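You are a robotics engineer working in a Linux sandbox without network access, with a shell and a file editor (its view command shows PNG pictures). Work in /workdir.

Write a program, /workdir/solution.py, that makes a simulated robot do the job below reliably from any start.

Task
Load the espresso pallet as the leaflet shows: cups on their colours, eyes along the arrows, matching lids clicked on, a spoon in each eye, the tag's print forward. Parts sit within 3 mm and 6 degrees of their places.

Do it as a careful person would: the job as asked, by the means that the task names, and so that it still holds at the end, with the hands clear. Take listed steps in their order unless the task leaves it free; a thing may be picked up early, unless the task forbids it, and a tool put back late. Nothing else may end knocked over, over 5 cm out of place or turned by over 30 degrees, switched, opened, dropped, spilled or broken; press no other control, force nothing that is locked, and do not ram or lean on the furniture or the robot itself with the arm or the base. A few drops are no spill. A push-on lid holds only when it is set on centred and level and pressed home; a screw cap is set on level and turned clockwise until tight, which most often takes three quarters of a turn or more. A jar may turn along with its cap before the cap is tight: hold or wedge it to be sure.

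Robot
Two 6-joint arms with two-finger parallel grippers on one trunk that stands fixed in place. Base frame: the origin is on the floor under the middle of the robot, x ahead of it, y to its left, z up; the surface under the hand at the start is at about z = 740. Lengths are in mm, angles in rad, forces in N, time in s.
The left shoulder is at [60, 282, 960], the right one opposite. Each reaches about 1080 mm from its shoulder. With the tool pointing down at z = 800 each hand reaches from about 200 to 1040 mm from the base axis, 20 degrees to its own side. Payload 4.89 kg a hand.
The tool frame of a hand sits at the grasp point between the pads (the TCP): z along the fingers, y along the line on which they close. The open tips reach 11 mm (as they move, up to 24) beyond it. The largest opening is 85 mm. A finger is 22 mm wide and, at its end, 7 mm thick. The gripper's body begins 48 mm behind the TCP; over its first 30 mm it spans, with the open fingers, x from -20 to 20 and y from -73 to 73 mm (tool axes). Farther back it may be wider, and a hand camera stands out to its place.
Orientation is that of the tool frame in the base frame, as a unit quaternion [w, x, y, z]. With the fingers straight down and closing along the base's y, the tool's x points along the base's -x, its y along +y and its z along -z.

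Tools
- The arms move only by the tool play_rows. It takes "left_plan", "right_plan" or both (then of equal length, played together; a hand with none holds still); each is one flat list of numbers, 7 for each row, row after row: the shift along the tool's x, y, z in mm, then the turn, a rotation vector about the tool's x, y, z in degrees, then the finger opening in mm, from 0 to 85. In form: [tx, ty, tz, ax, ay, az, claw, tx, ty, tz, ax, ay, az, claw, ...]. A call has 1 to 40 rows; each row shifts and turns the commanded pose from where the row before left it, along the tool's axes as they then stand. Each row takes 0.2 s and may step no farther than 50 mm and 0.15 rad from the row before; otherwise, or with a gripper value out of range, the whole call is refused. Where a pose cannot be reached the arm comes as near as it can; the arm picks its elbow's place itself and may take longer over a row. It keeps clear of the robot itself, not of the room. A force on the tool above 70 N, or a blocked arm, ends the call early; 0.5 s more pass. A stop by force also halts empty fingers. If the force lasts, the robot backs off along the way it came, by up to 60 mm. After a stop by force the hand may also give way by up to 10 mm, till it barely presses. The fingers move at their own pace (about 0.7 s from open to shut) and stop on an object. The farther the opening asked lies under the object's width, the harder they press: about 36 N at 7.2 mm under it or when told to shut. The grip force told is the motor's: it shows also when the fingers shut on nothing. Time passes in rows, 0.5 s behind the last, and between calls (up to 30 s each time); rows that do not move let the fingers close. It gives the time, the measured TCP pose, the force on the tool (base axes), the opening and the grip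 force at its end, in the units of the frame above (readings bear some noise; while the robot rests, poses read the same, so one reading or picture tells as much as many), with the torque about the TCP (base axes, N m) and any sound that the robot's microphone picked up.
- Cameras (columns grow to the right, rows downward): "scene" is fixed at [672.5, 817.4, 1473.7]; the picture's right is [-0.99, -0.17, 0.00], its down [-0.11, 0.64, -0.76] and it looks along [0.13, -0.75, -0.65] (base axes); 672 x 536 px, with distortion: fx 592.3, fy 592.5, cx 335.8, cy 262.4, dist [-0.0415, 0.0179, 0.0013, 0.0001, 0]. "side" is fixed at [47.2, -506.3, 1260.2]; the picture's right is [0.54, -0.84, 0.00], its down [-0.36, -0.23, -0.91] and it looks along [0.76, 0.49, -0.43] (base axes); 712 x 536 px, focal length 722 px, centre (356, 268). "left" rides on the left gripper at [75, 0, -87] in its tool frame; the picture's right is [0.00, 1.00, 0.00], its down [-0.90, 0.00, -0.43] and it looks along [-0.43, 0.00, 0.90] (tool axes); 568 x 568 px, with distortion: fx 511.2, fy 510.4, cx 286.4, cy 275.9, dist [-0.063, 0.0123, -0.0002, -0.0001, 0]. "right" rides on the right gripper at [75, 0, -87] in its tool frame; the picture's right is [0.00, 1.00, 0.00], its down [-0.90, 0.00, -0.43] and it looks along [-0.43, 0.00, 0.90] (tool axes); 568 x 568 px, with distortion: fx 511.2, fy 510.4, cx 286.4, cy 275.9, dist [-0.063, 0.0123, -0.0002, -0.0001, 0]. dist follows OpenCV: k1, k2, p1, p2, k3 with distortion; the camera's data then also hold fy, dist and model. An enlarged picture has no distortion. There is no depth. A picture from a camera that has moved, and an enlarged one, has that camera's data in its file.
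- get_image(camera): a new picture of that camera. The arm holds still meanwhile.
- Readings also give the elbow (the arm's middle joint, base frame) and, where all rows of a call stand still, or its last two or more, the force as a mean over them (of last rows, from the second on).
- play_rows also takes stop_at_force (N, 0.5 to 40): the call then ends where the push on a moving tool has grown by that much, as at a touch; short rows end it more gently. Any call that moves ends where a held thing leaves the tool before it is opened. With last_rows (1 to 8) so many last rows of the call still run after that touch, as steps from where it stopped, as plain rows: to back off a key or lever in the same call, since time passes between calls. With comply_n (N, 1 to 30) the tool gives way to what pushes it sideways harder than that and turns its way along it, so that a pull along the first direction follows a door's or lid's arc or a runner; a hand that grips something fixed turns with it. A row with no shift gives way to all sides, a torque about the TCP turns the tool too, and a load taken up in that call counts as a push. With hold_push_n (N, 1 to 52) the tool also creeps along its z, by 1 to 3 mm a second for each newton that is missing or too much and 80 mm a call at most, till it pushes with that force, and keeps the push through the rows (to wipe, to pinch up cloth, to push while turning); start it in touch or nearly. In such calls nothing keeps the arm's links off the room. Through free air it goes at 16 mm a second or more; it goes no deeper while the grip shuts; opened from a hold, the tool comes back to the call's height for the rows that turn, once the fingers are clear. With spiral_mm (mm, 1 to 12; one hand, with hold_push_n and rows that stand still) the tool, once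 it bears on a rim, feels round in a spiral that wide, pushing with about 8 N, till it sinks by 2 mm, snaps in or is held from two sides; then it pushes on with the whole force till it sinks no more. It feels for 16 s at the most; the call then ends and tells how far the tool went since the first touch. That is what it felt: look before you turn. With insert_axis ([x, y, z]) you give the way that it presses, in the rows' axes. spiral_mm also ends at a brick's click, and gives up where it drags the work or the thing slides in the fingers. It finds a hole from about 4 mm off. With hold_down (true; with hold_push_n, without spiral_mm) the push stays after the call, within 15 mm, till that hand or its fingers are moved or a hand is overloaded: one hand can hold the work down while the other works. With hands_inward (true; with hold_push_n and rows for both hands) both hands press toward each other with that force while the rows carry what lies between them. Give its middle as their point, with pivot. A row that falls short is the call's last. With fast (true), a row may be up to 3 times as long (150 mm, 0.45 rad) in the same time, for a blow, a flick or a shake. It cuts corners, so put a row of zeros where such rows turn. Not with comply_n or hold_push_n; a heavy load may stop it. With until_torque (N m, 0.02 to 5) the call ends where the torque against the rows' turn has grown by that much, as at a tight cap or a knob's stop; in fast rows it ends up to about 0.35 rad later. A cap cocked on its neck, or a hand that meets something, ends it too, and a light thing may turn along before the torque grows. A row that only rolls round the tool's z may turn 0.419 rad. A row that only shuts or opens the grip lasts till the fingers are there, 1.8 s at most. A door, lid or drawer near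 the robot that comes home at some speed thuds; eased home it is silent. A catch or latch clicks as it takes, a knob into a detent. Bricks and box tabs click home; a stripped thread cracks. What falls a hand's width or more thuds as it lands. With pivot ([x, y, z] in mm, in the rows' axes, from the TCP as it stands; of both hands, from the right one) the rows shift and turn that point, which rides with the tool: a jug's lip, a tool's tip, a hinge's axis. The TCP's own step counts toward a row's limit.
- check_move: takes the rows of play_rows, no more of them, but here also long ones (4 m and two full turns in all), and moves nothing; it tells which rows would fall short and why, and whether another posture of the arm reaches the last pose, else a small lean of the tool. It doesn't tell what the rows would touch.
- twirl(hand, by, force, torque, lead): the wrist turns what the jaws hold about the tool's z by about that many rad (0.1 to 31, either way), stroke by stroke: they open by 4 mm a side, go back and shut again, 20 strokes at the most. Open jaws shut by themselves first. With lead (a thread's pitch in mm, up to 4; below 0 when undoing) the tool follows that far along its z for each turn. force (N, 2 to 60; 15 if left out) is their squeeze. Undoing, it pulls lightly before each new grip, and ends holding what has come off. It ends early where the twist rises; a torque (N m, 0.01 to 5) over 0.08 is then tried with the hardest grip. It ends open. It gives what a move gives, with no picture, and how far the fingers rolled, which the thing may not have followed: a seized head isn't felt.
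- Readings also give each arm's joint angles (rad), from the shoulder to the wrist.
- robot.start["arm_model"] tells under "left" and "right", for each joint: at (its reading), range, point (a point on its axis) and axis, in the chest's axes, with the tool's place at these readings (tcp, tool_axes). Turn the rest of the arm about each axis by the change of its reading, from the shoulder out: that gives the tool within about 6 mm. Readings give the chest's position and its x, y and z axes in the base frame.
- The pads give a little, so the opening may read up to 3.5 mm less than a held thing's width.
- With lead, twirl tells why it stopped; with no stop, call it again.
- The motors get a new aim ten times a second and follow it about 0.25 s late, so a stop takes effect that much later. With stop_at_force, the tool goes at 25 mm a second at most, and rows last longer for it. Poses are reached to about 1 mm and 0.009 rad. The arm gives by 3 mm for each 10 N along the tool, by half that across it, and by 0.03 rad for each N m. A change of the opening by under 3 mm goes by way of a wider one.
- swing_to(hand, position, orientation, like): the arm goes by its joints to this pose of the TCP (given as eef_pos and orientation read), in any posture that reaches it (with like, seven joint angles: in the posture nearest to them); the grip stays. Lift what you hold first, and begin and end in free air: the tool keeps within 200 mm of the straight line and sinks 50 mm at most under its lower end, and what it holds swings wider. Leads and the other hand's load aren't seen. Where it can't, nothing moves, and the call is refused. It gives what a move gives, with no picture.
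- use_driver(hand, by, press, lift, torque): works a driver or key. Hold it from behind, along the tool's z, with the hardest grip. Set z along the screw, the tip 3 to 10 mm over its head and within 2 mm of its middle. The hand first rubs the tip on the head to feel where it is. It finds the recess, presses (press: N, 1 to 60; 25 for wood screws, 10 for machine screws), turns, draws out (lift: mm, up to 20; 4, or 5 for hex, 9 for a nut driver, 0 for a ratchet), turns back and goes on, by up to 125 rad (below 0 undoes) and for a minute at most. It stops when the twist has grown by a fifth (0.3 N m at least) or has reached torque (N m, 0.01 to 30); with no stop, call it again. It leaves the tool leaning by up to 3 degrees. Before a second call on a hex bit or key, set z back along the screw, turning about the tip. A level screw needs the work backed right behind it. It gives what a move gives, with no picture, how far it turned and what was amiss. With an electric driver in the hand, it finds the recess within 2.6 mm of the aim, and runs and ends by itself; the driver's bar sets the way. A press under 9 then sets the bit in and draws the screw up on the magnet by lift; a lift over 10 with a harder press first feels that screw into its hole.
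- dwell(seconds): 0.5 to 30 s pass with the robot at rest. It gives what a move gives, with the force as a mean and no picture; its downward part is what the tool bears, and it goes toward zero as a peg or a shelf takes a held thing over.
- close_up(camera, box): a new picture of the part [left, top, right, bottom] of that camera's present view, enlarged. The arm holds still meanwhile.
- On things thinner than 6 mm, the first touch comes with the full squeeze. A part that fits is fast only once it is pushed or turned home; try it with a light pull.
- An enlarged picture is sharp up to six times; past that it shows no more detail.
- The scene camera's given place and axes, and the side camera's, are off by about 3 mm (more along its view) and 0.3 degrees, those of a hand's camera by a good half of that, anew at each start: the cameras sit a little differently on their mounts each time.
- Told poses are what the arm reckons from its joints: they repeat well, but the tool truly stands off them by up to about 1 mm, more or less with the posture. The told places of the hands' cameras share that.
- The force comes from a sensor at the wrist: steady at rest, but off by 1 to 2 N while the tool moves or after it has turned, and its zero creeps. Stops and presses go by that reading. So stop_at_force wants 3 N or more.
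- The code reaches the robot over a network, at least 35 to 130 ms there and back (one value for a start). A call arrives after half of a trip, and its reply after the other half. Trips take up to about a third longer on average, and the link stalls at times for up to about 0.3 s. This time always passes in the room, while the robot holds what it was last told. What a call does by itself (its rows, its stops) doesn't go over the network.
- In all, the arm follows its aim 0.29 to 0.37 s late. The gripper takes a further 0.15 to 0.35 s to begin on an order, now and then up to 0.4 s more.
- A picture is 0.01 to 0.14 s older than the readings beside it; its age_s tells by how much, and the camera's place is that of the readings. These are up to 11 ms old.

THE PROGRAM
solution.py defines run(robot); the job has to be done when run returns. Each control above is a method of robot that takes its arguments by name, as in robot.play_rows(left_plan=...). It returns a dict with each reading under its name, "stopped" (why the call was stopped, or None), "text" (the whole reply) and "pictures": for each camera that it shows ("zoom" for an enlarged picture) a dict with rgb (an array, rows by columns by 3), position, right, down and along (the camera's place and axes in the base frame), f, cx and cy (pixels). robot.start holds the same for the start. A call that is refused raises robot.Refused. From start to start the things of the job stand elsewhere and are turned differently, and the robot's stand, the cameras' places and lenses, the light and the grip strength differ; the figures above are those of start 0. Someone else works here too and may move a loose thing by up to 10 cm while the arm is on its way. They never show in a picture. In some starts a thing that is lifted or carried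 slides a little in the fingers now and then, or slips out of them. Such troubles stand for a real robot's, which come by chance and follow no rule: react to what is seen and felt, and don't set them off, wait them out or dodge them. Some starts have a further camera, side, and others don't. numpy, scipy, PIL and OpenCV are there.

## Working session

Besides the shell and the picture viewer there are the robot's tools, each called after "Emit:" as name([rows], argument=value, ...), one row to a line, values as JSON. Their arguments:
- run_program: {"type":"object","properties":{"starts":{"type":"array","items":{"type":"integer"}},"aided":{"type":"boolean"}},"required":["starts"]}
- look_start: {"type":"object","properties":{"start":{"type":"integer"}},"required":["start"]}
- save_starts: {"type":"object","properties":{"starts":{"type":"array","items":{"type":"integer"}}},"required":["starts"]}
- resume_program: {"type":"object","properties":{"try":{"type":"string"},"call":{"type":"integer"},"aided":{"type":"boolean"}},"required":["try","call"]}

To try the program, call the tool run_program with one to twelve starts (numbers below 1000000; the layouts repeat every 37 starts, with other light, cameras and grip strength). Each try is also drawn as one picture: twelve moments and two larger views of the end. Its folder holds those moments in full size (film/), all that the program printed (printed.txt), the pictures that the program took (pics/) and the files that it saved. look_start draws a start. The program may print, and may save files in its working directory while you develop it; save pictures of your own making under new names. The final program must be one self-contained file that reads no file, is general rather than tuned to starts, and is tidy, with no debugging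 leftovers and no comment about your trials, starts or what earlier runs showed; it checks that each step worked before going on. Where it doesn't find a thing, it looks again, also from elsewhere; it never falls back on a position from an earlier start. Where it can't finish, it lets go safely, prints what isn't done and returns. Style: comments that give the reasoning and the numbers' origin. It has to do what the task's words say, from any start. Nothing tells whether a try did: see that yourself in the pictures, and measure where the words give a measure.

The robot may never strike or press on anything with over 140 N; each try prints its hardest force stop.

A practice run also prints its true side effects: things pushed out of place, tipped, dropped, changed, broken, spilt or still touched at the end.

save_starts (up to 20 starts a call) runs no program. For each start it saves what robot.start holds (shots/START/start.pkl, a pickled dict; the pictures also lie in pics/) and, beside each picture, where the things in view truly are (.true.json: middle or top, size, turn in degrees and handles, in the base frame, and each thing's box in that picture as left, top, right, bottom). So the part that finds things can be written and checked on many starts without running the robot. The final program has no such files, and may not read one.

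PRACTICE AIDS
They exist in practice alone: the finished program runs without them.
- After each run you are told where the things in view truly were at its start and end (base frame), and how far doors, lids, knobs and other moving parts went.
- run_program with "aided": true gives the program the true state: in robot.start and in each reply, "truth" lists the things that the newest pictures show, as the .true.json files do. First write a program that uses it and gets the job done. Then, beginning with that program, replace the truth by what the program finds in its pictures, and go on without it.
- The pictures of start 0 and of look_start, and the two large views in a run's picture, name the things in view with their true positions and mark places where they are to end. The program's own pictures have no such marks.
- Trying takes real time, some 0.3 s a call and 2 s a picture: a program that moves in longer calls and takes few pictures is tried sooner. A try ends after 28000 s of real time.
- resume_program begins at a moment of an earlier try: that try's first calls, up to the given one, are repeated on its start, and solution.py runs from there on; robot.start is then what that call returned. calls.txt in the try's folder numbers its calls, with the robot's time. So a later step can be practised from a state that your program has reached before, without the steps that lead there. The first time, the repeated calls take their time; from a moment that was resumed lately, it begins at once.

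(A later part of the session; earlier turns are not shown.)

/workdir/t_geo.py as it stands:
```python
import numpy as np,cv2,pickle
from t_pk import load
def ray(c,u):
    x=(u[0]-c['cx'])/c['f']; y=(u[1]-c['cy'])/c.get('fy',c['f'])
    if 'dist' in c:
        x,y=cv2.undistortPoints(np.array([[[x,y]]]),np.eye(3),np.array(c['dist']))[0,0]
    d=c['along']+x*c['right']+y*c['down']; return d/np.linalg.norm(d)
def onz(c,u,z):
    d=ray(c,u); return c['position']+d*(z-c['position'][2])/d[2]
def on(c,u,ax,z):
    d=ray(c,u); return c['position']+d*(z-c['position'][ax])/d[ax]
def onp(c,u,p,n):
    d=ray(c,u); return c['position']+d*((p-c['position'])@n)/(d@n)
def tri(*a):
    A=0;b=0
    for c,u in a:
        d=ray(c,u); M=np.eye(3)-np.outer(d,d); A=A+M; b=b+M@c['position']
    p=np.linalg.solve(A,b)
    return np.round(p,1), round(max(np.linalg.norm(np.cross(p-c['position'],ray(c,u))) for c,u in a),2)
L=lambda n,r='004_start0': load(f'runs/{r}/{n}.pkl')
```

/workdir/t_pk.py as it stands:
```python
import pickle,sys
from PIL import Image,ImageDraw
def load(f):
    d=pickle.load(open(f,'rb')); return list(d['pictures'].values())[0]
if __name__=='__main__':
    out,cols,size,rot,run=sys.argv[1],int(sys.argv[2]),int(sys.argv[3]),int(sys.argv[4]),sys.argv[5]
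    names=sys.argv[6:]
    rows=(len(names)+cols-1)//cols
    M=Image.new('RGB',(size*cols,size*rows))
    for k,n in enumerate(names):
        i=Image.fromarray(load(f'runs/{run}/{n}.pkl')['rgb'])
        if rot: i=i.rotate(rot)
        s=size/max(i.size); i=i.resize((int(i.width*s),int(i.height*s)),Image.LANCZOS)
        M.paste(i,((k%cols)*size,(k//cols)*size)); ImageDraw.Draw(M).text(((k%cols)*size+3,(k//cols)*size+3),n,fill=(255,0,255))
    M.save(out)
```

```bash
cd /workdir; cat dev/base0.py; cat solution.py | tail -60; cat t_env.py; cat t_list2.py; ls runs; ls shots/0 shots/0/pics; python -c "
import pickle
d=pickle.load(open('shots/0/start.pkl','rb'))
print(d.keys()); print(d['arm_model']); print(d['pictures']['left'].keys())"
```

```text
import numpy as np, cv2, pickle
from scipy.spatial.transform import Rotation as Rot
def q2R(q): return Rot.from_quat([q[1],q[2],q[3],q[0]]).as_matrix()
def R2q(R):
    q=Rot.from_matrix(R).as_quat(); return [q[3],q[0],q[1],q[2]]
def rv(v): return Rot.from_rotvec(v).as_matrix()
DOWN=np.diag([-1.,1,-1])
def Rz(a): return rv([0,0,np.radians(a)])
def Ry(a): return rv([0,np.radians(a),0])
def Rx(a): return rv([np.radians(a),0,0])
class B:
    def __init__(s,robot):
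        s.r=robot; s.last=robot.start; s.w={'left':85,'right':85}; s.n=0
    def pose(s,h): return np.array(s.last[h+'_eef_pos']),q2R(s.last[h+'_orientation'])
    def rows(s,h,wps,w=None,step=40,rstep=0.13):
        p,R=s.pose(h); out=[]
        if w is None: w=s.w[h]
        for P,Q in wps:
            P=np.array(P,float)
            r=Rot.from_matrix(R.T@Q).as_rotvec()
            n=int(max(1,np.ceil(np.linalg.norm(P-p)/step),np.ceil(np.linalg.norm(r)/rstep)))
            d=(P-p)/n
            for i in range(n):
                out.append(list(R.T@d)+list(np.degrees(r/n))+[w]); R=R@rv(r/n)
            p=P
        return out
    def move(s,h,P,Q,w=None,step=40,**k):
        rows=s.rows(h,[(P,Q)],w,step)
        if w is not None: s.w[h]=w
        for i in range(0,len(rows),40):
            s.last=s.r.play_rows(**{h+'_plan':[float(x) for r in rows[i:i+40] for x in r]},**k)
            if s.last['stopped']: print('stopped',s.last['stopped']); break
        return s.last
    def save(s,name,rep):
        pickle.dump({k:v for k,v in rep.items()},open(name+'.pkl','wb'))
    def pic(s,cam,name,box=None):
        rep=s.r.get_image(camera=cam) if box is None else s.r.close_up(camera=cam,box=box)
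        s.save(name,rep)
        return rep
def proj(c,P):
    P=np.atleast_2d(P)-c['position']
    z=P@c['along']; x=P@c['right']/z; y=P@c['down']/z
    if 'dist' in c:
        k1,k2,p1,p2,k3=c['dist']; r2=x*x+y*y; k=1+k1*r2+k2*r2*r2+k3*r2**3
        x,y=x*k+2*p1*x*y+p2*(r2+2*x*x), y*k+p1*(r2+2*y*y)+2*p2*x*y
    return np.stack([c['f']*x+c['cx'],c.get('fy',c['f'])*y+c['cy']],-1)
CAMP=np.array([75,0,-87.]); CAMZ=np.array([-.43,0,.903])
def look(b,h,T,R,dist,size,name,off=0):
    T=np.array(T,float)
    d=rv([0,np.radians(off),0])@CAMZ
    P=T-R@(CAMP+d*dist)
    r=b.move(h,P,R)
    p,Q=b.pose(h)
    if np.linalg.norm(p-P)>3: print(name,'short',p,P)
    c=dict(position=p+Q@CAMP,right=Q@[0,1,0],down=Q@[-.903,0,-.43],along=Q@CAMZ,f=511.2,cx=286.4,cy=275.9)
    u=proj(c,T)[0]; s=max(48,size/2/dist*511)
    return b.pic(h,name,[int(max(0,u[0]-s)),int(max(0,u[1]-s)),int(min(568,u[0]+s)),int(min(568,u[1]+s))])
def tip(w): return 24.3-56.89+np.sqrt(57.15**2-(w/2-5.4)**2)
def st(b,h,tag=''):
    r=b.last; p,R=b.pose(h)
    extra={k:v for k,v in r.items() if not k.startswith(('left','right','chest')) and k not in ('text','t','pictures','truth','stopped')}
    print(tag,'t',r['t'],p,np.degrees(Rot.from_matrix(R@DOWN.T).as_rotvec()).round(2),'F',r[h+'_wrist_force'],'T',r[h+'_wrist_torque'],'w',r[h+'_width'],'g',r[h+'_grasp_force'],r['stopped'],extra)
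def grip(b,h,w,n=1):
    b.w[h]=w; b.last=b.r.play_rows(**{h+'_plan':[0,0,0,0,0,0,w]*n})
def tr(rep,name):
    print('   ',[(t['centre'],t['yaw'],t['tilt']) for t in rep.get('truth',[]) if name in t['name']])
class C(B):
    def __init__(s,robot):
        B.__init__(s,robot); s.cmd={h:B.pose(s,h) for h in('left','right')}
    def rows(s,h,wps,w=None,step=40,rstep=0.13):
        p,R=s.cmd[h]; out=[]
        if w is None: w=s.w[h]
        for P,Q in wps:
            P=np.array(P,float)
            r=Rot.from_matrix(R.T@Q).as_rotvec()
            n=int(max(1,np.ceil(np.linalg.norm(P-p)/step),np.ceil(np.linalg.norm(r)/rstep)))
            d=(P-p)/n
            for i in range(n):
                out.append(list(R.T@d)+list(np.degrees(r/n))+[w]); R=R@rv(r/n)
            p=P
        s.cmd[h]=(p,R)
        return out
    def move(s,h,P,Q,w=None,step=40,**k):
        p0=s.cmd[h][0]
        rows=s.rows(h,[(P,Q)],w,step)
        if w is not None: s.w[h]=w
        for i in range(0,len(rows),40):
            s.last=s.r.play_rows(**{h+'_plan':[float(x) for r in rows[i:i+40] for x in r]},**k)
            if s.last['stopped']:
                d=np.array(P)-p0; d=d/np.linalg.norm(d)
                s.cmd[h]=(p0+d*((s.pose(h)[0]-p0)@d),Q); break
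        return s.last
def st(b,h,tag=''):
    r=b.last; p,R=b.pose(h); c,Q=b.cmd[h]
    extra={k:v for k,v in r.items() if not k.startswith(('left','right','chest')) and k not in ('text','t','pictures','truth','stopped')}
    print(tag,'t',r['t'],p,'err',(p-c).round(1),np.degrees(Rot.from_matrix(R@Q.T).as_rotvec()).round(1),'F',r[h+'_wrist_force'],'w',r[h+'_width'],'g',r[h+'_grasp_force'],(r['stopped'] or '')[:25],str(extra)[:150] if extra and not r['stopped'] else '')
def tr(rep,name,near):
    print('   ',[(t['name'][-4:],t['centre'],t['yaw'],t['tilt']) for t in rep.get('truth',[]) if any(n in t['name'] for n in name.split()) and np.hypot(*(np.array(t['centre'][:2])-near[:2]))<40])
        B.__init__(s,robot); s.cmd={h:B.pose(s,h) for h in('left','right')}
    def rows(s,h,wps,w=None,step=40,rstep=0.13):
        p,R=s.cmd[h]; out=[]
        if w is None: w=s.w[h]
        for P,Q in wps:
            P=np.array(P,float)
            r=Rot.from_matrix(R.T@Q).as_rotvec()
            n=int(max(1,np.ceil(np.linalg.norm(P-p)/step),np.ceil(np.linalg.norm(r)/rstep)))
            d=(P-p)/n
            for i in range(n):
                out.append(list(R.T@d)+list(np.degrees(r/n))+[w]); R=R@rv(r/n)
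            p=P
        s.cmd[h]=(p,R)
        return out
    def move(s,h,P,Q,w=None,step=40,**k):
        p0=s.cmd[h][0]
        rows=s.rows(h,[(P,Q)],w,step)
        if w is not None: s.w[h]=w
        for i in range(0,len(rows),40):
            s.last=s.r.play_rows(**{h+'_plan':[float(x) for r in rows[i:i+40] for x in r]},**k)
            if s.last['stopped']:
                d=np.array(P)-p0; d=d/np.linalg.norm(d)
                s.cmd[h]=(p0+d*((s.pose(h)[0]-p0)@d),Q); break
        return s.last
def st(b,h,tag=''):
    r=b.last; p,R=b.pose(h); c,Q=b.cmd[h]
    extra={k:v for k,v in r.items() if not k.startswith(('left','right','chest')) and k not in ('text','t','pictures','truth','stopped')}
    print(tag,'t',r['t'],p,'err',(p-c).round(1),np.degrees(Rot.from_matrix(R@Q.T).as_rotvec()).round(1),'F',r[h+'_wrist_force'],'w',r[h+'_width'],'g',r[h+'_grasp_force'],(r['stopped'] or '')[:25],str(extra)[:150] if extra and not r['stopped'] else '')
def tr(rep,name,near):
    print('   ',[(t['name'][-4:],t['centre'],t['yaw'],t['tilt']) for t in rep.get('truth',[]) if any(n in t['name'] for n in name.split()) and np.hypot(*(np.array(t['centre'][:2])-near[:2]))<40])
def run(robot):
    b=C(robot)
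    th=robot.start['truth']
    tag=[t for t in th if t['name']=='batch tag'][0]['centre']; Bc=np.array([tag[0]+100,tag[1]-220,0])
    def keep(h,name,rep):
        pickle.dump(dict(pictures=rep['pictures'],truth=rep['truth'],hand=h,p=b.pose(h)[0],R=b.pose(h)[1],w=b.last[h+'_width'],B=Bc),open(name+'.pkl','wb'))
    def view(h,T,pitch,dist,name,size=None):
        R=Ry(-pitch)@DOWN; T=np.array(T,float)
        P=T-R@(CAMP+CAMZ*dist); s=1 if h=='left' else -1
        d=P[:2]-[60,420*s]; lim=870+3.5*pitch
        if np.linalg.norm(d)>lim: P[:2]-=d*(1-lim/np.linalg.norm(d))
        b.move(h,P,R,step=49)
        if size is None: rep=robot.get_image(camera=h)
        else:
            p,Q=b.pose(h); c=dict(position=p+Q@CAMP,right=Q@[0,1,0],down=Q@[-.903,0,-.43],along=Q@CAMZ,f=511.2,cx=286.4,cy=275.9)
            u=proj(c,T)[0]; s=size/2/np.linalg.norm(T-c['position'])*511
            rep=robot.close_up(camera=h,box=[int(max(0,u[0]-s)),int(max(0,u[1]-s)),int(min(568,u[0]+s)),int(min(568,u[1]+s))])
        keep(h,name,rep)
    b.move('right',[560,-400,1080],DOWN,step=49)
    view('left',Bc+[270,0,840],35,680,'leaflet')
    view('left',Bc+[0,0,770],5,400,'pallet')
    view('left',Bc+[-90,230,760],20,520,'s0')
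    view('left',Bc+[110,300,760],20,480,'s1')
    for i,t in enumerate(t for t in th if t['name']=='espresso cup'): view('left',t['centre'],0,260,'cup%d'%i,130)
    view('left',tag,20,260,'tag',110)
    b.move('left',[560,400,1080],DOWN,step=49)
    view('right',Bc+[-90,-230,760],20,520,'s2')
    view('right',Bc+[110,-300,760],20,480,'s3')
    for i,t in enumerate(t for t in th if t['name']=='espresso lid'): view('right',t['centre'],10,240,'lid%d'%i,110)
    view('right',Bc+[-85,-205,790],15,280,'spoons',220)
import sys; sys.path.insert(0,'dev')
from base0 import *
from t_geo import *
import json
np.set_printoptions(precision=1,suppress=True)
def board(s):
    for c in ['scene','right','left','side']:
        for t in json.load(open(f'shots/{s}/pics/000_{c}.true.json'))['things']:
            if t['name']=='batch tag': return np.array([t['centre'][0]+100,t['centre'][1]-220,0.])
if __name__=='__main__':
    D={s:pickle.load(open(f'shots/{s}/start.pkl','rb')) for s in range(37)}
    d=D[0]['pictures']; B0=board(0)
    for nm,a,b in [('top-left',(33,207),(359,79)),('bot-left',(155,362),(306,239)),('bot-right',(277,216),(507,297))]:
        print(nm,tri((d['scene'],a),(d['side'],b)),onz(d['scene'],a,740))
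    print('edge',onz(d['scene'],(456,400),740),onz(d['scene'],(461,120),740),onz(d['scene'],(172,97),740))
    for s in range(0,37,5):
        for h in ['left','right']:
            c=D[s]['pictures'][h]; R=q2R(D[s][h+'_orientation'])
            print(s,h,R.T@(c['position']-D[s][h+'_eef_pos']),R.T@c['along']*100,c['f'],c['cx'],c['cy'],c['rgb'].shape[:2],c.get('dist',[0])[0]*100,end=' | ')
        print()
    ims=[]
    for s in [1,2,5,6,10,12,14,20,21,26,29,35]:
        c=D[s]['pictures']['scene']; im=c['rgb'].copy(); Bc=board(s)
        Rl=Rz(-8); C=Bc+[314,15,0]
        pts=[C+Rl@[-96,210,740],C+Rl@[-96,-210,740],C+Rl@[60,-210,1005],C+Rl@[60,210,1005]]
        cv2.polylines(im,[proj(c,np.array(pts)).astype(np.int32)],True,(255,0,255),1)
        e=np.array([Bc+[-215,y,740] for y in range(-700,701,100)])
        cv2.polylines(im,[proj(c,e).astype(np.int32)],False,(255,0,255),1)
        ims.append(cv2.resize(im,(448,357),interpolation=cv2.INTER_AREA))
    cv2.imwrite('v/a.png',np.vstack([np.hstack(ims[i:i+4]) for i in (0,4,8)])[...,::-1])
    a,b=D[3]['pictures']['scene'],D[4]['pictures']['scene']
    a=dict(a,position=a['position']-board(3)); b=dict(b,position=b['position']-board(4))
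    print('lamp',tri((a,(1489-1344,144)),(b,(77,639-536))),tri((a,(1719-1344,55)),(b,(394,545-536))))
import json,glob,pickle,numpy as np
for s in range(37):
    th={}
    for c in ['scene','right','left','side']:
        try: j=json.load(open(f'shots/{s}/pics/000_{c}.true.json'))
        except: continue
        for t in j['things']:
            th[(t['name'],tuple(t['centre']))]=t
    d=pickle.load(open(f'shots/{s}/start.pkl','rb'))
    tag=[t for (n,_),t in th.items() if n=='batch tag'][0]
    b=np.array(tag['centre'])+[100,-220,0]; b[2]=0
    print(s,'S' if 'side' in d['pictures'] else '-',b[:2].astype(int),tag['yaw'],end=' | ')
    for nm in ['espresso cup','espresso lid']:
        print(' '.join(f"{','.join(str(int(x)) for x in (np.array(t['centre'])-b))}"+(f"y{int(t['yaw'])}" if nm.endswith('cup') else '')+(f"T{t['tilt']}" if t['tilt'] else '') for (n,_),t in th.items() if n==nm),end=' | ')
    print()
003_start0
004_start0
005_start0
006_start0
007_start12
007_start16
007_start20
007_start3
007_start36
007_start43
007_start51
007_start7
007_start9
shots/0:
pics
start.pkl

shots/0/pics:
000_left.json
000_left.png
000_left.true.json
000_right.json
000_right.png
000_right.true.json
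000_scene.json
000_scene.png
000_scene.true.json
000_side.json
000_side.png
000_side.true.json
dict_keys(['stopped', 'text', 't', 'left_eef_pos', 'left_orientation', 'left_wrist_force', 'left_wrist_torque', 'left_width', 'left_grasp_force', 'left_joint angles', 'left_elbow', 'right_eef_pos', 'right_orientation', 'right_wrist_force', 'right_wrist_torque', 'right_width', 'right_grasp_force', 'right_joint angles', 'right_elbow', 'chest position', 'chest axes', 'pictures', 'arm_model'])
{'left': {'at': [-0.00349, 0.01676, 0.0, 1.76575, 1.78093, 1.56992, -0.00297], 'range': [[-2.96706, 2.96706], [-1.65806, 1.95477], [0.0, 0.0], [0.03491, 2.86234], [-1.15192, 4.76475], [-2.96706, 2.96706], [-3.05433, 3.05433]], 'point': [[60.0, 420.0, 0.0], [60.5, 282.0, 0.0], [60.5, 282.0, 0.0], [67.1, 413.0, 424.9], [450.4, 414.4, 342.6], [450.8, 287.4, 342.6], [550.7, 287.6, 242.5]], 'axis': [[0.0, 0.0, -1.0], [-0.0035, 1.0, 0.0], [0.0, 0.0, 0.0], [-0.0035, 1.0, 0.0], [0.0035, -1.0, 0.0], [1.0, 0.0035, -0.0014], [0.0014, 0.0009, 1.0]], 'slides': [False, False, False, False, False, False, False], 'tcp': [550.5, 287.5, 100.4], 'tool_axes': [[-1.0, -0.0005, 0.0014], [-0.0005, 1.0, -0.0009], [-0.0014, -0.0009, -1.0]]}, 'right': {'at': [-0.0733, 0.29531, 0.0, 1.5975, 1.89264, 1.57115, -0.07348], 'range': [[-2.96706, 2.96706], [-1.65806, 1.95477], [0.0, 0.0], [0.03491, 2.86234], [-1.15192, 4.76475], [-2.96706, 2.96706], [-3.05433, 3.05433]], 'point': [[60.0, -420.0, 0.0], [70.1, -282.4, 0.0], [70.1, -282.4, 0.0], [183.9, -422.1, 406.6], [554.7, -449.3, 282.5], [564.0, -322.7, 282.5], [663.7, -330.0, 182.5]], 'axis': [[0.0, 0.0, 1.0], [0.0733, 0.9973, 0.0], [0.0, 0.0, 0.0], [0.0733, 0.9973, 0.0], [-0.0733, -0.9973, 0.0], [-0.9973, 0.0733, 0.0003], [-0.0004, -0.0003, -1.0]], 'slides': [False, False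, False, False, False, False, False], 'tcp': [663.7, -330.1, 40.4], 'tool_axes': [[-1.0, -0.0001, 0.0004], [-0.0001, 1.0, -0.0003], [-0.0004, -0.0003, -1.0]]}}
dict_keys(['position', 'right', 'down', 'along', 'f', 'cx', 'cy', 'fy', 'dist', 'model', 'age_s', 'rgb'])
```

View /workdir/start0/pics/000_scene.png

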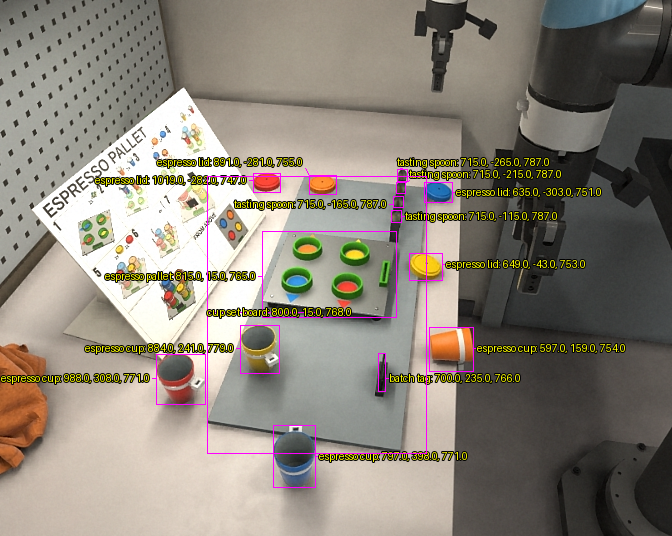

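```bash
cd /workdir; python t_list2.py | cut -c1-220; python t_pk.py v/a.png 3 480 0 007_start9 leaflet pallet s0 s1 s2 s3
```

```text
0 S [800  15] -90.0 | -3,383,771y-79 -203,144,754y127T83 188,293,771y163 84,226,779y136 | -165,-318,751T8 91,-296,755 219,-297,747 -151,-58,753T12 | 
1 S [850  15] -90.0 | -171,240,771y-32 135,266,779y62 -42,255,779y37 -171,44,771y-156 | 14,-384,747 -2,-214,755 -193,-152,747 -166,-272,751T8 | 
2 S [800  65] -90.0 | 33,175,779y-52 21,288,779y102 -135,319,779y60 211,295,771y-32 | 75,-352,752T10 -23,-340,754T14 90,-165,755 -155,10,752T10 | 
3 S [800 115] -90.0 | -46,167,779y1 36,361,771y140 -85,390,765y112T57 -182,203,771y-96 | 104,-342,753T13 -154,-319,752T9 82,-154,755 -151,-160,753T12 | 
4 S [800  15] -90.0 | -12,180,779y-83 87,203,779y-160 -179,66,771y-176 181,361,771y127 | -153,-324,752T9 -33,-350,752T10 147,-267,754T13 -150,-110,753T12 | 
5 S [900 115] -90.0 | -174,168,771y161 45,192,779y26 52,305,779y-78 -172,14,771y-154 | 6,-266,755 -175,-251,747 106,-311,755 -150,-355,751T8 | 
6 S [850  15] -90.0 | 106,423,771y97 73,246,779y-126 -165,253,771y-98 -190,37,771y-136 | 0,-150,755 -72,-401,747 -9,-260,755 -173,-257,747 | 
7 S [800 -35] -90.0 | 125,261,779y18 -118,306,779y-61 -156,63,776y35T14 3,201,779y16 | 86,-194,755 -152,-220,753T11 -167,-63,751T8 -7,-420,747 | 
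8 S [800  15] -90.0 | 68,191,779y29 -167,273,771y-135 -61,383,759y13T83 207,319,771y29 | -146,-126,754T14 50,-413,747 124,-177,755 -58,-402,747 | 
9 S [800  65] -90.0 | -191,262,759y86T83 90,220,779y53 2,389,759y-6T83 125,415,771y-9 | -180,-170,747 -146,-365,747 -33,-349,752T11 235,-272,747 | 
10 S [850 -35] -90.0 | -84,396,771y-110 110,301,779y-80 -169,79,771y133 17,158,779y-105 | -81,-333,755 124,-320,754T13 98,-216,755 -163,-134,752T9 | 
11 S [800  15] -90.0 | 25,156,779y-8 92,391,759y163T83 -125,364,771y55 196,293,771y-114 | -196,-190,747 -16,-409,747 129,-158,755 87,-318,755 | 
12 S [800 -35] -90.0 | 40,194,779y19 185,342,760y-32T83 -14,327,779y98 -121,324,779y-142 | -174,-176,747 -36,-344,753T12 88,-299,755 -153,-13,753T11 | 
13 S [800  15] -90.0 | -13,384,771y91 -24,192,779y-122 99,156,779y146 243,267,771y165 | 133,-303,755 -152,-241,753T11 44,-375,747 -151,-57,753T12 | 
14 S [800 115] -90.0 | -185,136,771y84 214,260,759y75T83 -88,314,779y166 28,179,779y-14 | -150,-380,747 67,-153,755 71,-347,753T11 -157,-19,752T10 | 
15 S [800 -35] -90.0 | -29,165,779y-180 193,336,771y-40 -166,92,771y85 -27,352,771y-112 | -149,-308,753T12 -152,-111,753T11 106,-220,755 -10,-327,755 | 
16 S [800 115] -90.0 | -29,165,779y-180 117,308,779y146 -102,398,764y104T58 46,177,779y90 | 93,-299,755 38,-417,747 -98,-352,752T10 -173,-250,747 | 
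17 S [800  65] -90.0 | -99,406,771y166 30,229,779y-155 259,290,771y136 128,202,779y5 | 34,-252,755 269,-301,747 90,-165,755 -156,33,752T10 | 
18 S [800 115] -90.0 | -174,98,771y160 58,297,779y-170 -59,313,779y12 -162,288,771y75 | 120,-287,755 -175,-275,747 45,-171,755 79,-379,747 | 
19 S [800  15] -90.0 | -176,254,771y-104 -191,131,759y-110T83 24,273,779y-164 86,165,779y-180 | 92,-162,755 -149,-284,753T12 -177,-150,747 -149,32,753T12 | 
20 S [900 -85] -90.0 | -192,169,759y85T83 -44,243,779y-85 106,169,779y85 33,379,771y29 | 99,-400,747 -157,-161,752T10 -105,-346,753T12 50,-171,755 | 
21 S [800 -85] -90.0 | 63,396,759y172T83 91,186,779y172 -81,317,779y-88 218,287,771y133 | 25,-190,755 73,-392,747 -164,76,751T9 119,-157,755 | 
22 S [800  15] -90.0 | -31,196,779y157 70,262,779y-69 -25,324,779y26 78,170,779y-94 | 136,-316,753T12 33,-299,755 -147,-40,754T13 -106,-358,752T9 | 
23 S [850  65] -90.0 | -30,239,779y31 79,180,779y-66 -26,396,759y1T83 -200,213,771y-92 | 7,-303,755 -149,-117,753T12 -11,-163,755 -139,-362,751T8 | 
24 S [850  65] -90.0 | -40,283,779y96 75,317,779y135 -189,190,771y125 121,188,779y-88 | 7,-295,755 -153,-96,753T11 2,-184,755 -28,-406,747 | 
25 S [800  65] -90.0 | -159,255,771y8 120,299,779y-174 -172,159,771y58 -199,44,771y-130 | 82,-351,752T10 220,-281,747 80,-203,755 -19,-300,755 | 
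26 S [850 -35] -90.0 | -175,113,771y-127 129,303,779y123 -59,326,779y-77 60,168,779y-15 | 76,-313,755 -103,-346,753T12 78,-188,755 -171,-155,747 | 
27 S [800 115] -90.0 | -191,120,771y123 98,315,779y-72 -172,14,771y-154 -25,186,779y34 | 121,-275,755 -21,-348,753T11 -22,-224,755 -161,-384,747 | 
28 S [800  15] -90.0 | -167,89,771y-86 -167,231,771y145 -57,309,779y148 82,201,779y97 | -194,-34,747 91,-346,753T12 -83,-355,752T9 -165,-139,751T8 | 
29 S [850 -35] -90.0 | -145,-68,779y174 222,346,771y-50 -114,326,779y99 57,337,779y74 | 6,-255,755 -175,-244,747 -1,-162,755 -119,-343,752T11 | 
30 S [800  15] -90.0 | -174,260,771y-52 -7,420,771y50 196,345,760y94T83 118,190,779y55 | 109,-318,755 -139,-158,755 90,-165,755 -155,-298,752T10 | 
31 S [800 -85] -90.0 | 159,385,771y-30 -177,182,771y66 -20,333,779y106 87,186,779y121 | 151,-259,753T11 60,-194,755 124,-391,747 -200,-116,747 | 
32 S [800  15] -90.0 | -29,165,779y-180 -171,84,771y114 10,319,779y-162 97,204,779y99 | 12,-279,755 -125,-395,747 -26,-405,747 -182,-232,747 | 
33 S [800 115] -90.0 | -134,307,779y-171 127,315,779y12 -40,385,771y-178 -27,251,779y22 | -5,-416,747 -17,-197,755 111,-161,755 -146,-285,754T14 | 
34 S [800  15] -90.0 | 30,186,779y108 267,313,771y-115 -173,310,771y-172 0,286,779y4 | -42,-392,747 -15,-197,755 149,-298,753T12 -194,-244,747 | 
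35 S [850 -85] -90.0 | 31,376,771y76 -179,52,771y108 5,252,779y92 173,348,771y158 | 152,-283,753T11 40,-277,755 90,-165,755 -91,-349,752T11 | 
36 S [800  15] -90.0 | -198,46,766y-96T84 156,340,771y-113 -188,219,771y99 -21,162,779y149 | 160,-258,752T9 32,-415,747 -123,-365,751T8 19,-156,755 | 
```

View /workdir/v/a.png

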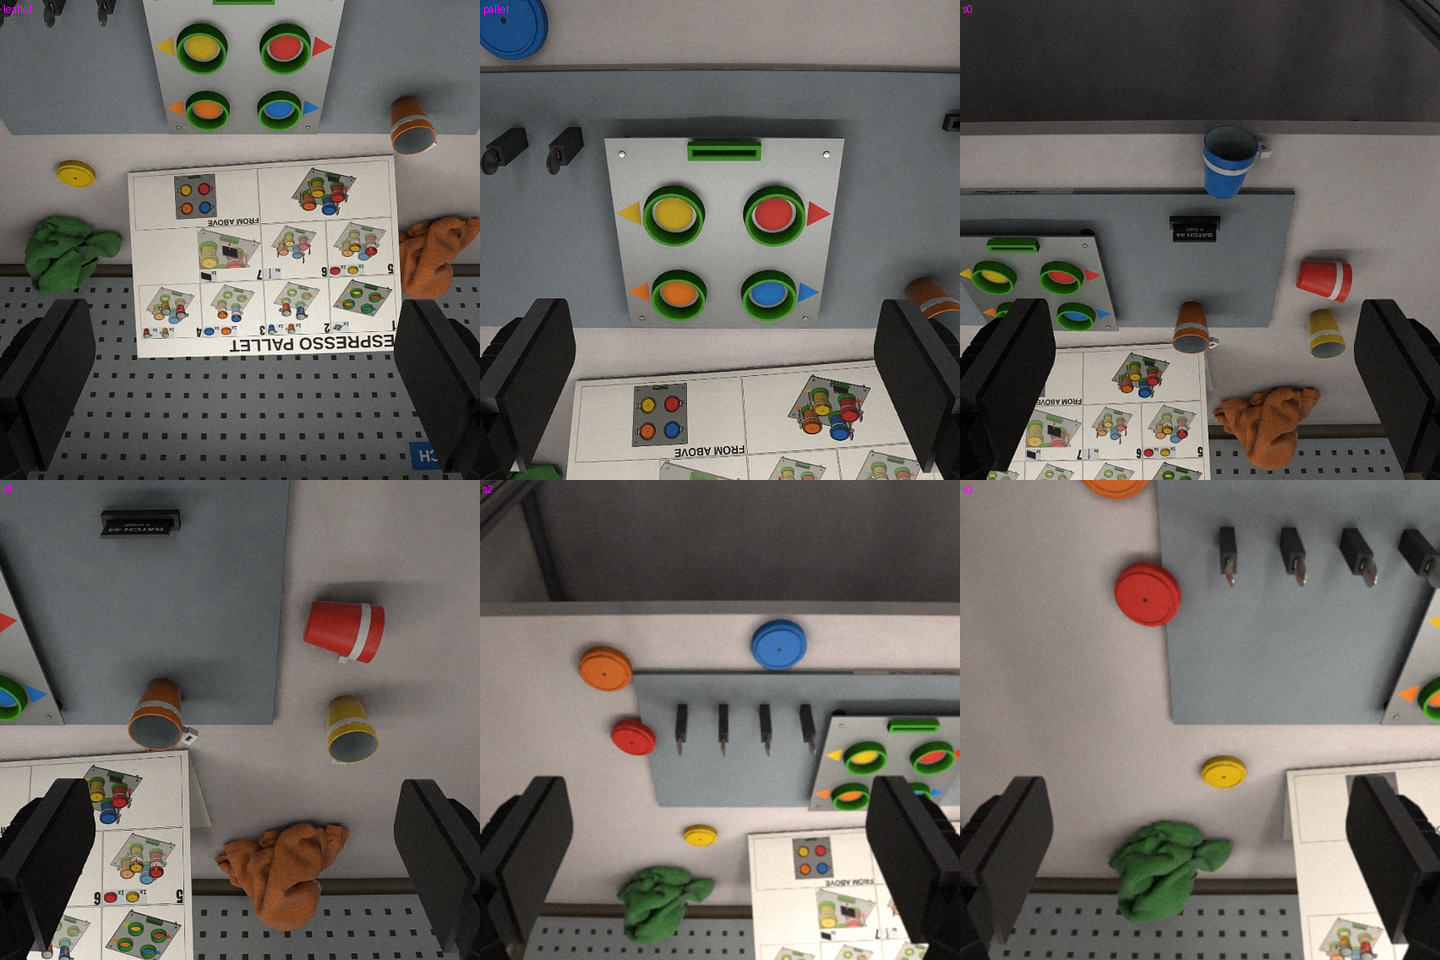

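```bash
cd /workdir; ls runs/004_start0/*.pkl runs/005_start0/*.pkl runs/006_start0/*.pkl | xargs -n1 basename | tr '\n' ' '; python t_pk.py v/a.png 3 470 0 005_start0 at_spoon hold_spoon hold_spoon_z spoon_side over_cup over_ring
```

```text
closed.pkl cup_a.pkl cup_b.pkl cup_c.pkl cup_d.pkl eye_a.pkl eye_b.pkl grip_a.pkl grip_b.pkl grip_c.pkl grip_d.pkl leaf1.pkl leaf2.pkl leafs.pkl lid_a.pkl lid_b.pkl lid_c.pkl pal_a.pkl pal_b.pkl slot_a.pkl slot_b.pkl sp_a.pkl sp_b.pkl sp_c.pkl tag_a.pkl tag_b.pkl tag_c.pkl w55.pkl at_spoon.pkl cup_set.pkl hold_cup.pkl hold_lid.pkl hold_spoon.pkl hold_spoon_z.pkl leaf3.pkl leaf4.pkl lid_on.pkl over_cup.pkl over_eye.pkl over_ring.pkl pressed.pkl spoon_side.pkl cup_set.pkl hold_cup.pkl hold_lid.pkl hold_tag.pkl lid_on.pkl over_cup.pkl over_slot.pkl pressed.pkl pulled.pkl tag_in.pkl touch.pkl 
```

View /workdir/v/a.png

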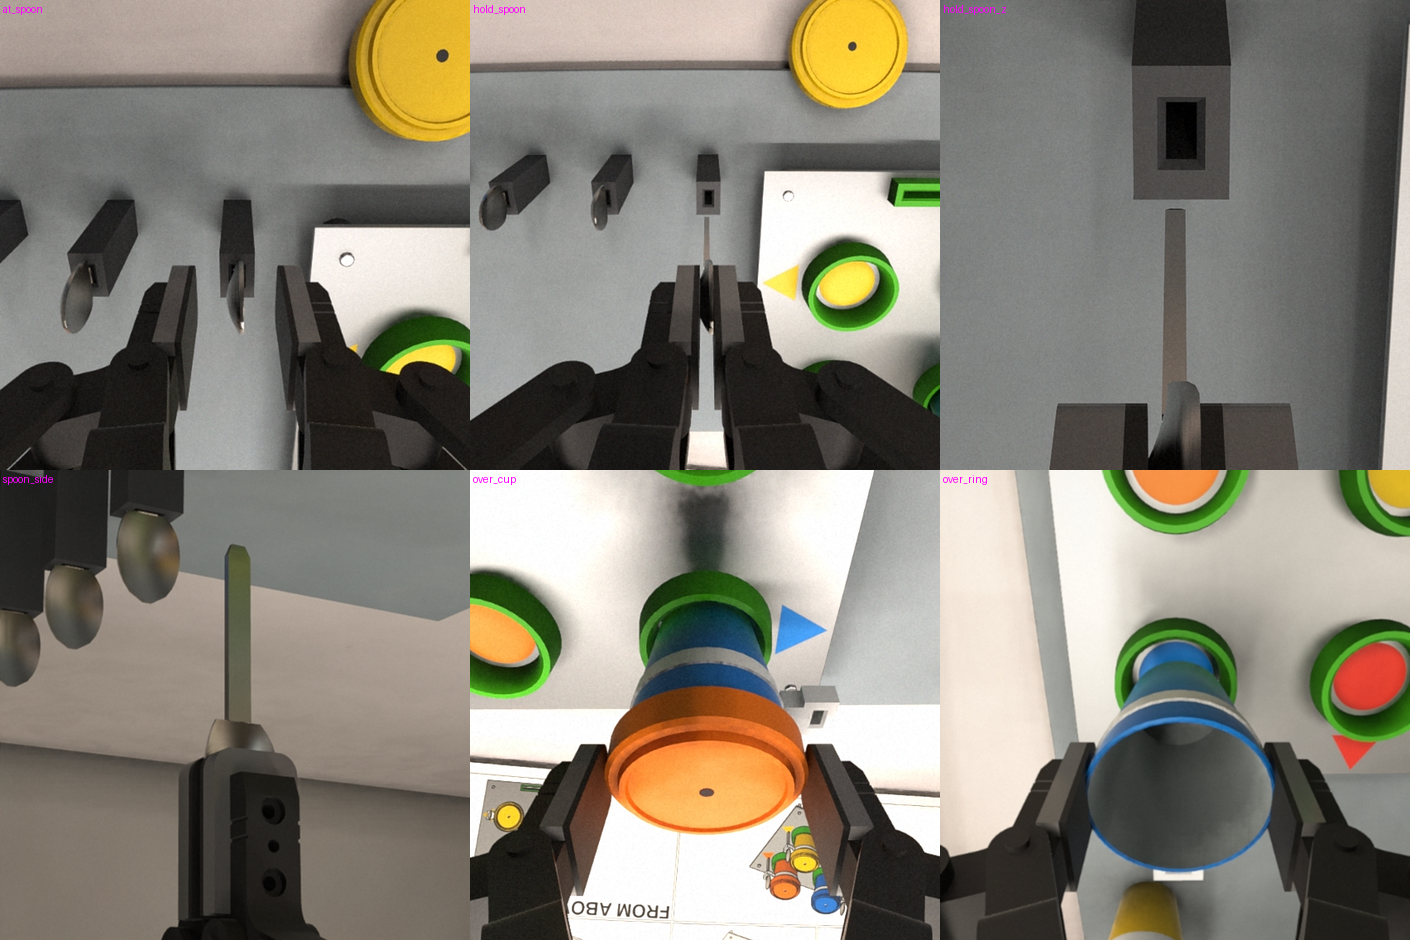

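```bash
cd /workdir; python - <<'EOF'
import pickle,numpy as np
np.set_printoptions(precision=2,suppress=True)
for s in range(0,37,4):
    d=pickle.load(open(f'shots/{s}/start.pkl','rb'))
    print(s,d['chest position'],d['chest axes'][0],d['left_eef_pos'],d['left_orientation'],d['right_eef_pos'],d['right_orientation'],d['left_width'],d['right_width'])
print(d['pictures']['left']['right'],d['pictures']['left']['position'],d['pictures']['left']['along'])
print(open('shots/36/pics/000_left.json').read())
import json
print(json.load(open('shots/36/pics/000_scene.true.json')))
EOF
python t_pk.py v/a.png 3 470 0 004_start0 sp_a sp_b sp_c grip_a grip_b eye_a
```

```text
0 [0.2, -0.1, 959.9] [1.0, 0.0, 0.0] [550.4, 287.5, 1060.6] [-0.001, 0.0, 1.0, 0.0] [663.6, -330.2, 1000.5] [0.0, 0.0, 1.0, 0.0] 85.1 85.1
4 [-0.2, -0.2, 959.9] [1.0, 0.0, 0.0] [550.5, 272.5, 1097.2] [0.0, 0.0, 1.0, 0.0] [619.8, -297.2, 1056.9] [0.0, 0.0, 1.0, 0.0] 85.2 85.2
8 [0.1, -0.1, 960.0] [1.0, 0.0, 0.0] [535.1, 168.0, 1043.3] [0.001, 0.0, 1.0, 0.0] [605.9, -205.6, 1035.0] [0.0, 0.0, 1.0, 0.0] 85.1 85.1
12 [-0.1, -0.0, 960.1] [1.0, 0.0, 0.0] [522.1, 204.3, 1044.6] [0.0, 0.0, 1.0, 0.0] [622.4, -290.0, 1064.7] [0.0, -0.001, 1.0, 0.0] 85.2 85.2
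16 [0.1, 0.1, 960.2] [1.0, 0.0, 0.0] [693.2, 409.8, 1022.4] [0.001, 0.0, 1.0, -0.001] [678.6, -174.2, 1019.1] [-0.001, 0.0, 1.0, 0.0] 85.3 85.3
20 [0.1, -0.0, 959.9] [1.0, 0.0, 0.0] [590.4, 172.8, 1007.5] [0.0, 0.0, 1.0, -0.001] [596.9, -359.7, 1034.9] [0.001, 0.0, 1.0, 0.0] 85.2 85.2
24 [0.2, 0.0, 960.0] [1.0, 0.0, 0.0] [531.3, 178.3, 1033.0] [0.0, 0.0, 1.0, 0.0] [530.8, -179.4, 1031.2] [-0.001, 0.0, 1.0, 0.0] 85.0 85.0
28 [0.0, -0.0, 959.9] [1.0, 0.0, 0.0] [655.3, 220.5, 1019.5] [0.0, 0.0, 1.0, 0.0] [509.9, -233.4, 1074.9] [0.0, 0.0, 1.0, 0.0] 85.3 85.3
32 [-0.0, 0.0, 960.0] [1.0, 0.0, 0.0] [563.3, 234.6, 1091.0] [0.0, 0.0, 1.0, -0.001] [696.7, -263.0, 1009.2] [0.001, 0.0, 1.0, 0.0] 85.3 85.3
36 [-0.1, 0.2, 959.9] [1.0, 0.0, 0.0] [538.4, 155.0, 1075.2] [0.0, 0.0, 1.0, 0.0] [648.4, -335.2, 1041.2] [0.0, 0.0, 1.0, 0.0] 85.2 85.2
[ 0.  1. -0.] [ 463.3  155.1 1163.4] [ 0.43 -0.   -0.9 ]
{"position": [463.3, 155.1, 1163.4], "right": [0.0002, 1.0, -0.0006], "down": [0.902, 0.0002, 0.4319], "along": [0.4319, -0.0007, -0.902], "f": 511.2, "cx": 286.4, "cy": 275.9, "fy": 510.4, "dist": [-0.063, 0.0123, -0.0002, -0.0001, 0], "model": "radial", "age_s": 0.105}
{'time_s': 0.0, 'things': [{'name': 'espresso cup', 'centre': [602.0, 61.0, 766.0], 'size': [70.0, 52.0, 62.0], 'yaw': -96.0, 'tilt': 84, 'foot_top_z': [724.0, 808.0], 'box': [373, 243, 405, 275]}, {'name': 'tasting spoon', 'centre': [715.0, -115.0, 787.0], 'size': [5.0, 19.0, 70.0], 'yaw': -90.0, 'tilt': 0, 'foot_top_z': [752.0, 822.0], 'box': [313, 201, 321, 210]}, {'name': 'espresso cup', 'centre': [956.0, 355.0, 771.0], 'size': [70.0, 52.0, 62.0], 'yaw': -113.0, 'tilt': 0, 'foot_top_z': [740.0, 802.0], 'box': [244, 410, 276, 455]}, {'name': 'tasting spoon', 'centre': [715.0, -165.0, 787.0], 'size': [5.0, 19.0, 70.0], 'yaw':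 -90.0, 'tilt': 0, 'foot_top_z': [752.0, 822.0], 'box': [307, 187, 315, 196]}, {'name': 'espresso cup', 'centre': [612.0, 234.0, 771.0], 'size': [70.0, 52.0, 62.0], 'yaw': 99.0, 'tilt': 0, 'foot_top_z': [740.0, 802.0], 'box': [401, 302, 430, 337]}, {'name': 'tasting spoon', 'centre': [715.0, -215.0, 787.0], 'size': [5.0, 19.0, 70.0], 'yaw': -90.0, 'tilt': 0, 'foot_top_z': [752.0, 822.0], 'box': [302, 173, 309, 182]}, {'name': 'espresso cup', 'centre': [779.0, 177.0, 779.0], 'size': [70.0, 52.0, 62.0], 'yaw': 149.0, 'tilt': 0, 'foot_top_z': [748.0, 810.0], 'box': [311, 301, 347, 336]}, {'name': 'tasting spoon', 'centre': [715.0, -265.0, 787.0], 'size': [5.0, 19.0, 70.0], 'yaw': -90.0, 'tilt': 0, 'foot_top_z': [752.0, 822.0], 'box': [297, 160, 304, 169]}, {'name': 'batch tag', 'centre': [700.0, 235.0, 766.0], 'size': [50.0, 3.0, 36.0], 'yaw': -90.0, 'tilt': 0, 'foot_top_z': [748.0, 784.0], 'box': [369, 322, 381, 351]}, {'name': 'espresso lid', 'centre': [960.0, -243.0, 752.0], 'size': [61.0, 61.0, 14.0], 'yaw': -87.0, 'tilt': 9, 'foot_top_z': [740.0, 764.0], 'box': [198, 198, 222, 219]}, {'name': 'espresso lid', 'centre': [832.0, -400.0, 747.0], 'size': [61.0, 61.0, 14.0], 'yaw': -98.0, 'tilt': 0, 'foot_top_z': [740.0, 754.0], 'box': [237, 151, 259, 169]}, {'name': 'espresso lid', 'centre': [677.0, -350.0, 751.0], 'size': [61.0, 61.0, 14.0], 'yaw': -86.0, 'tilt': 8, 'foot_top_z': [740.0, 762.0], 'box': [296, 151, 318, 166]}, {'name': 'espresso lid', 'centre': [819.0, -141.0, 755.0], 'size': [61.0, 61.0, 14.0], 'yaw': 12.0, 'tilt': 0, 'foot_top_z': [748.0, 762.0], 'box': [262, 212, 286, 234]}, {'name': 'espresso pallet', 'centre': [815.0, 15.0, 765.0], 'size': [200.0, 210.0, 34.0], 'yaw': -90.0, 'tilt': 0, 'foot_top_z': [748.0, 782.0], 'box': [237, 225, 351, 318]}, {'name':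 'cup set board', 'centre': [800.0, 15.0, 768.0], 'size': [670.0, 280.0, 56.0], 'yaw': -90.0, 'tilt': 0, 'foot_top_z': [740.0, 796.0], 'box': [214, 165, 415, 433]}]}
```

View /workdir/v/a.png

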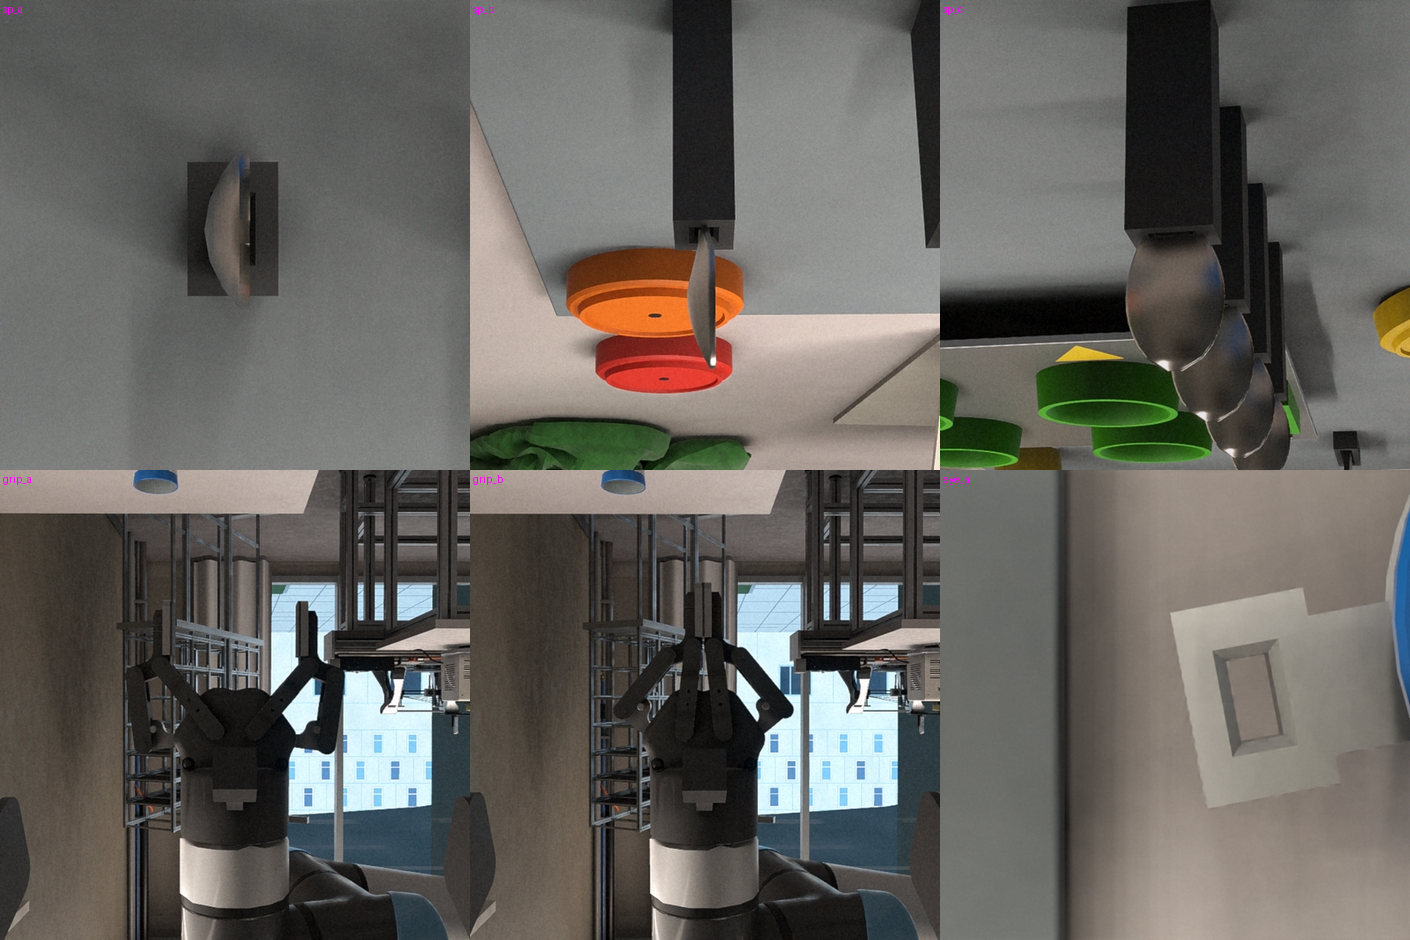

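```bash
cd /workdir; python t_pk.py v/b.png 2 700 180 005_start0 leaf3 leaf4; python t_pk.py v/c.png 2 700 180 004_start0 leaf1 leaf2; python -c "
import cv2,numpy as np
cv2.imwrite('v/a.png',np.vstack([cv2.imread('v/b.png'),cv2.imread('v/c.png')]))"; cat t_pk.py
```

```text
import pickle,sys
from PIL import Image,ImageDraw
def load(f):
    d=pickle.load(open(f,'rb')); return list(d['pictures'].values())[0]
if __name__=='__main__':
    out,cols,size,rot,run=sys.argv[1],int(sys.argv[2]),int(sys.argv[3]),int(sys.argv[4]),sys.argv[5]
    names=sys.argv[6:]
    rows=(len(names)+cols-1)//cols
    M=Image.new('RGB',(size*cols,size*rows))
    for k,n in enumerate(names):
        i=Image.fromarray(load(f'runs/{run}/{n}.pkl')['rgb'])
        if rot: i=i.rotate(rot)
        s=size/max(i.size); i=i.resize((int(i.width*s),int(i.height*s)),Image.LANCZOS)
        M.paste(i,((k%cols)*size,(k//cols)*size)); ImageDraw.Draw(M).text(((k%cols)*size+3,(k//cols)*size+3),n,fill=(255,0,255))
    M.save(out)
```

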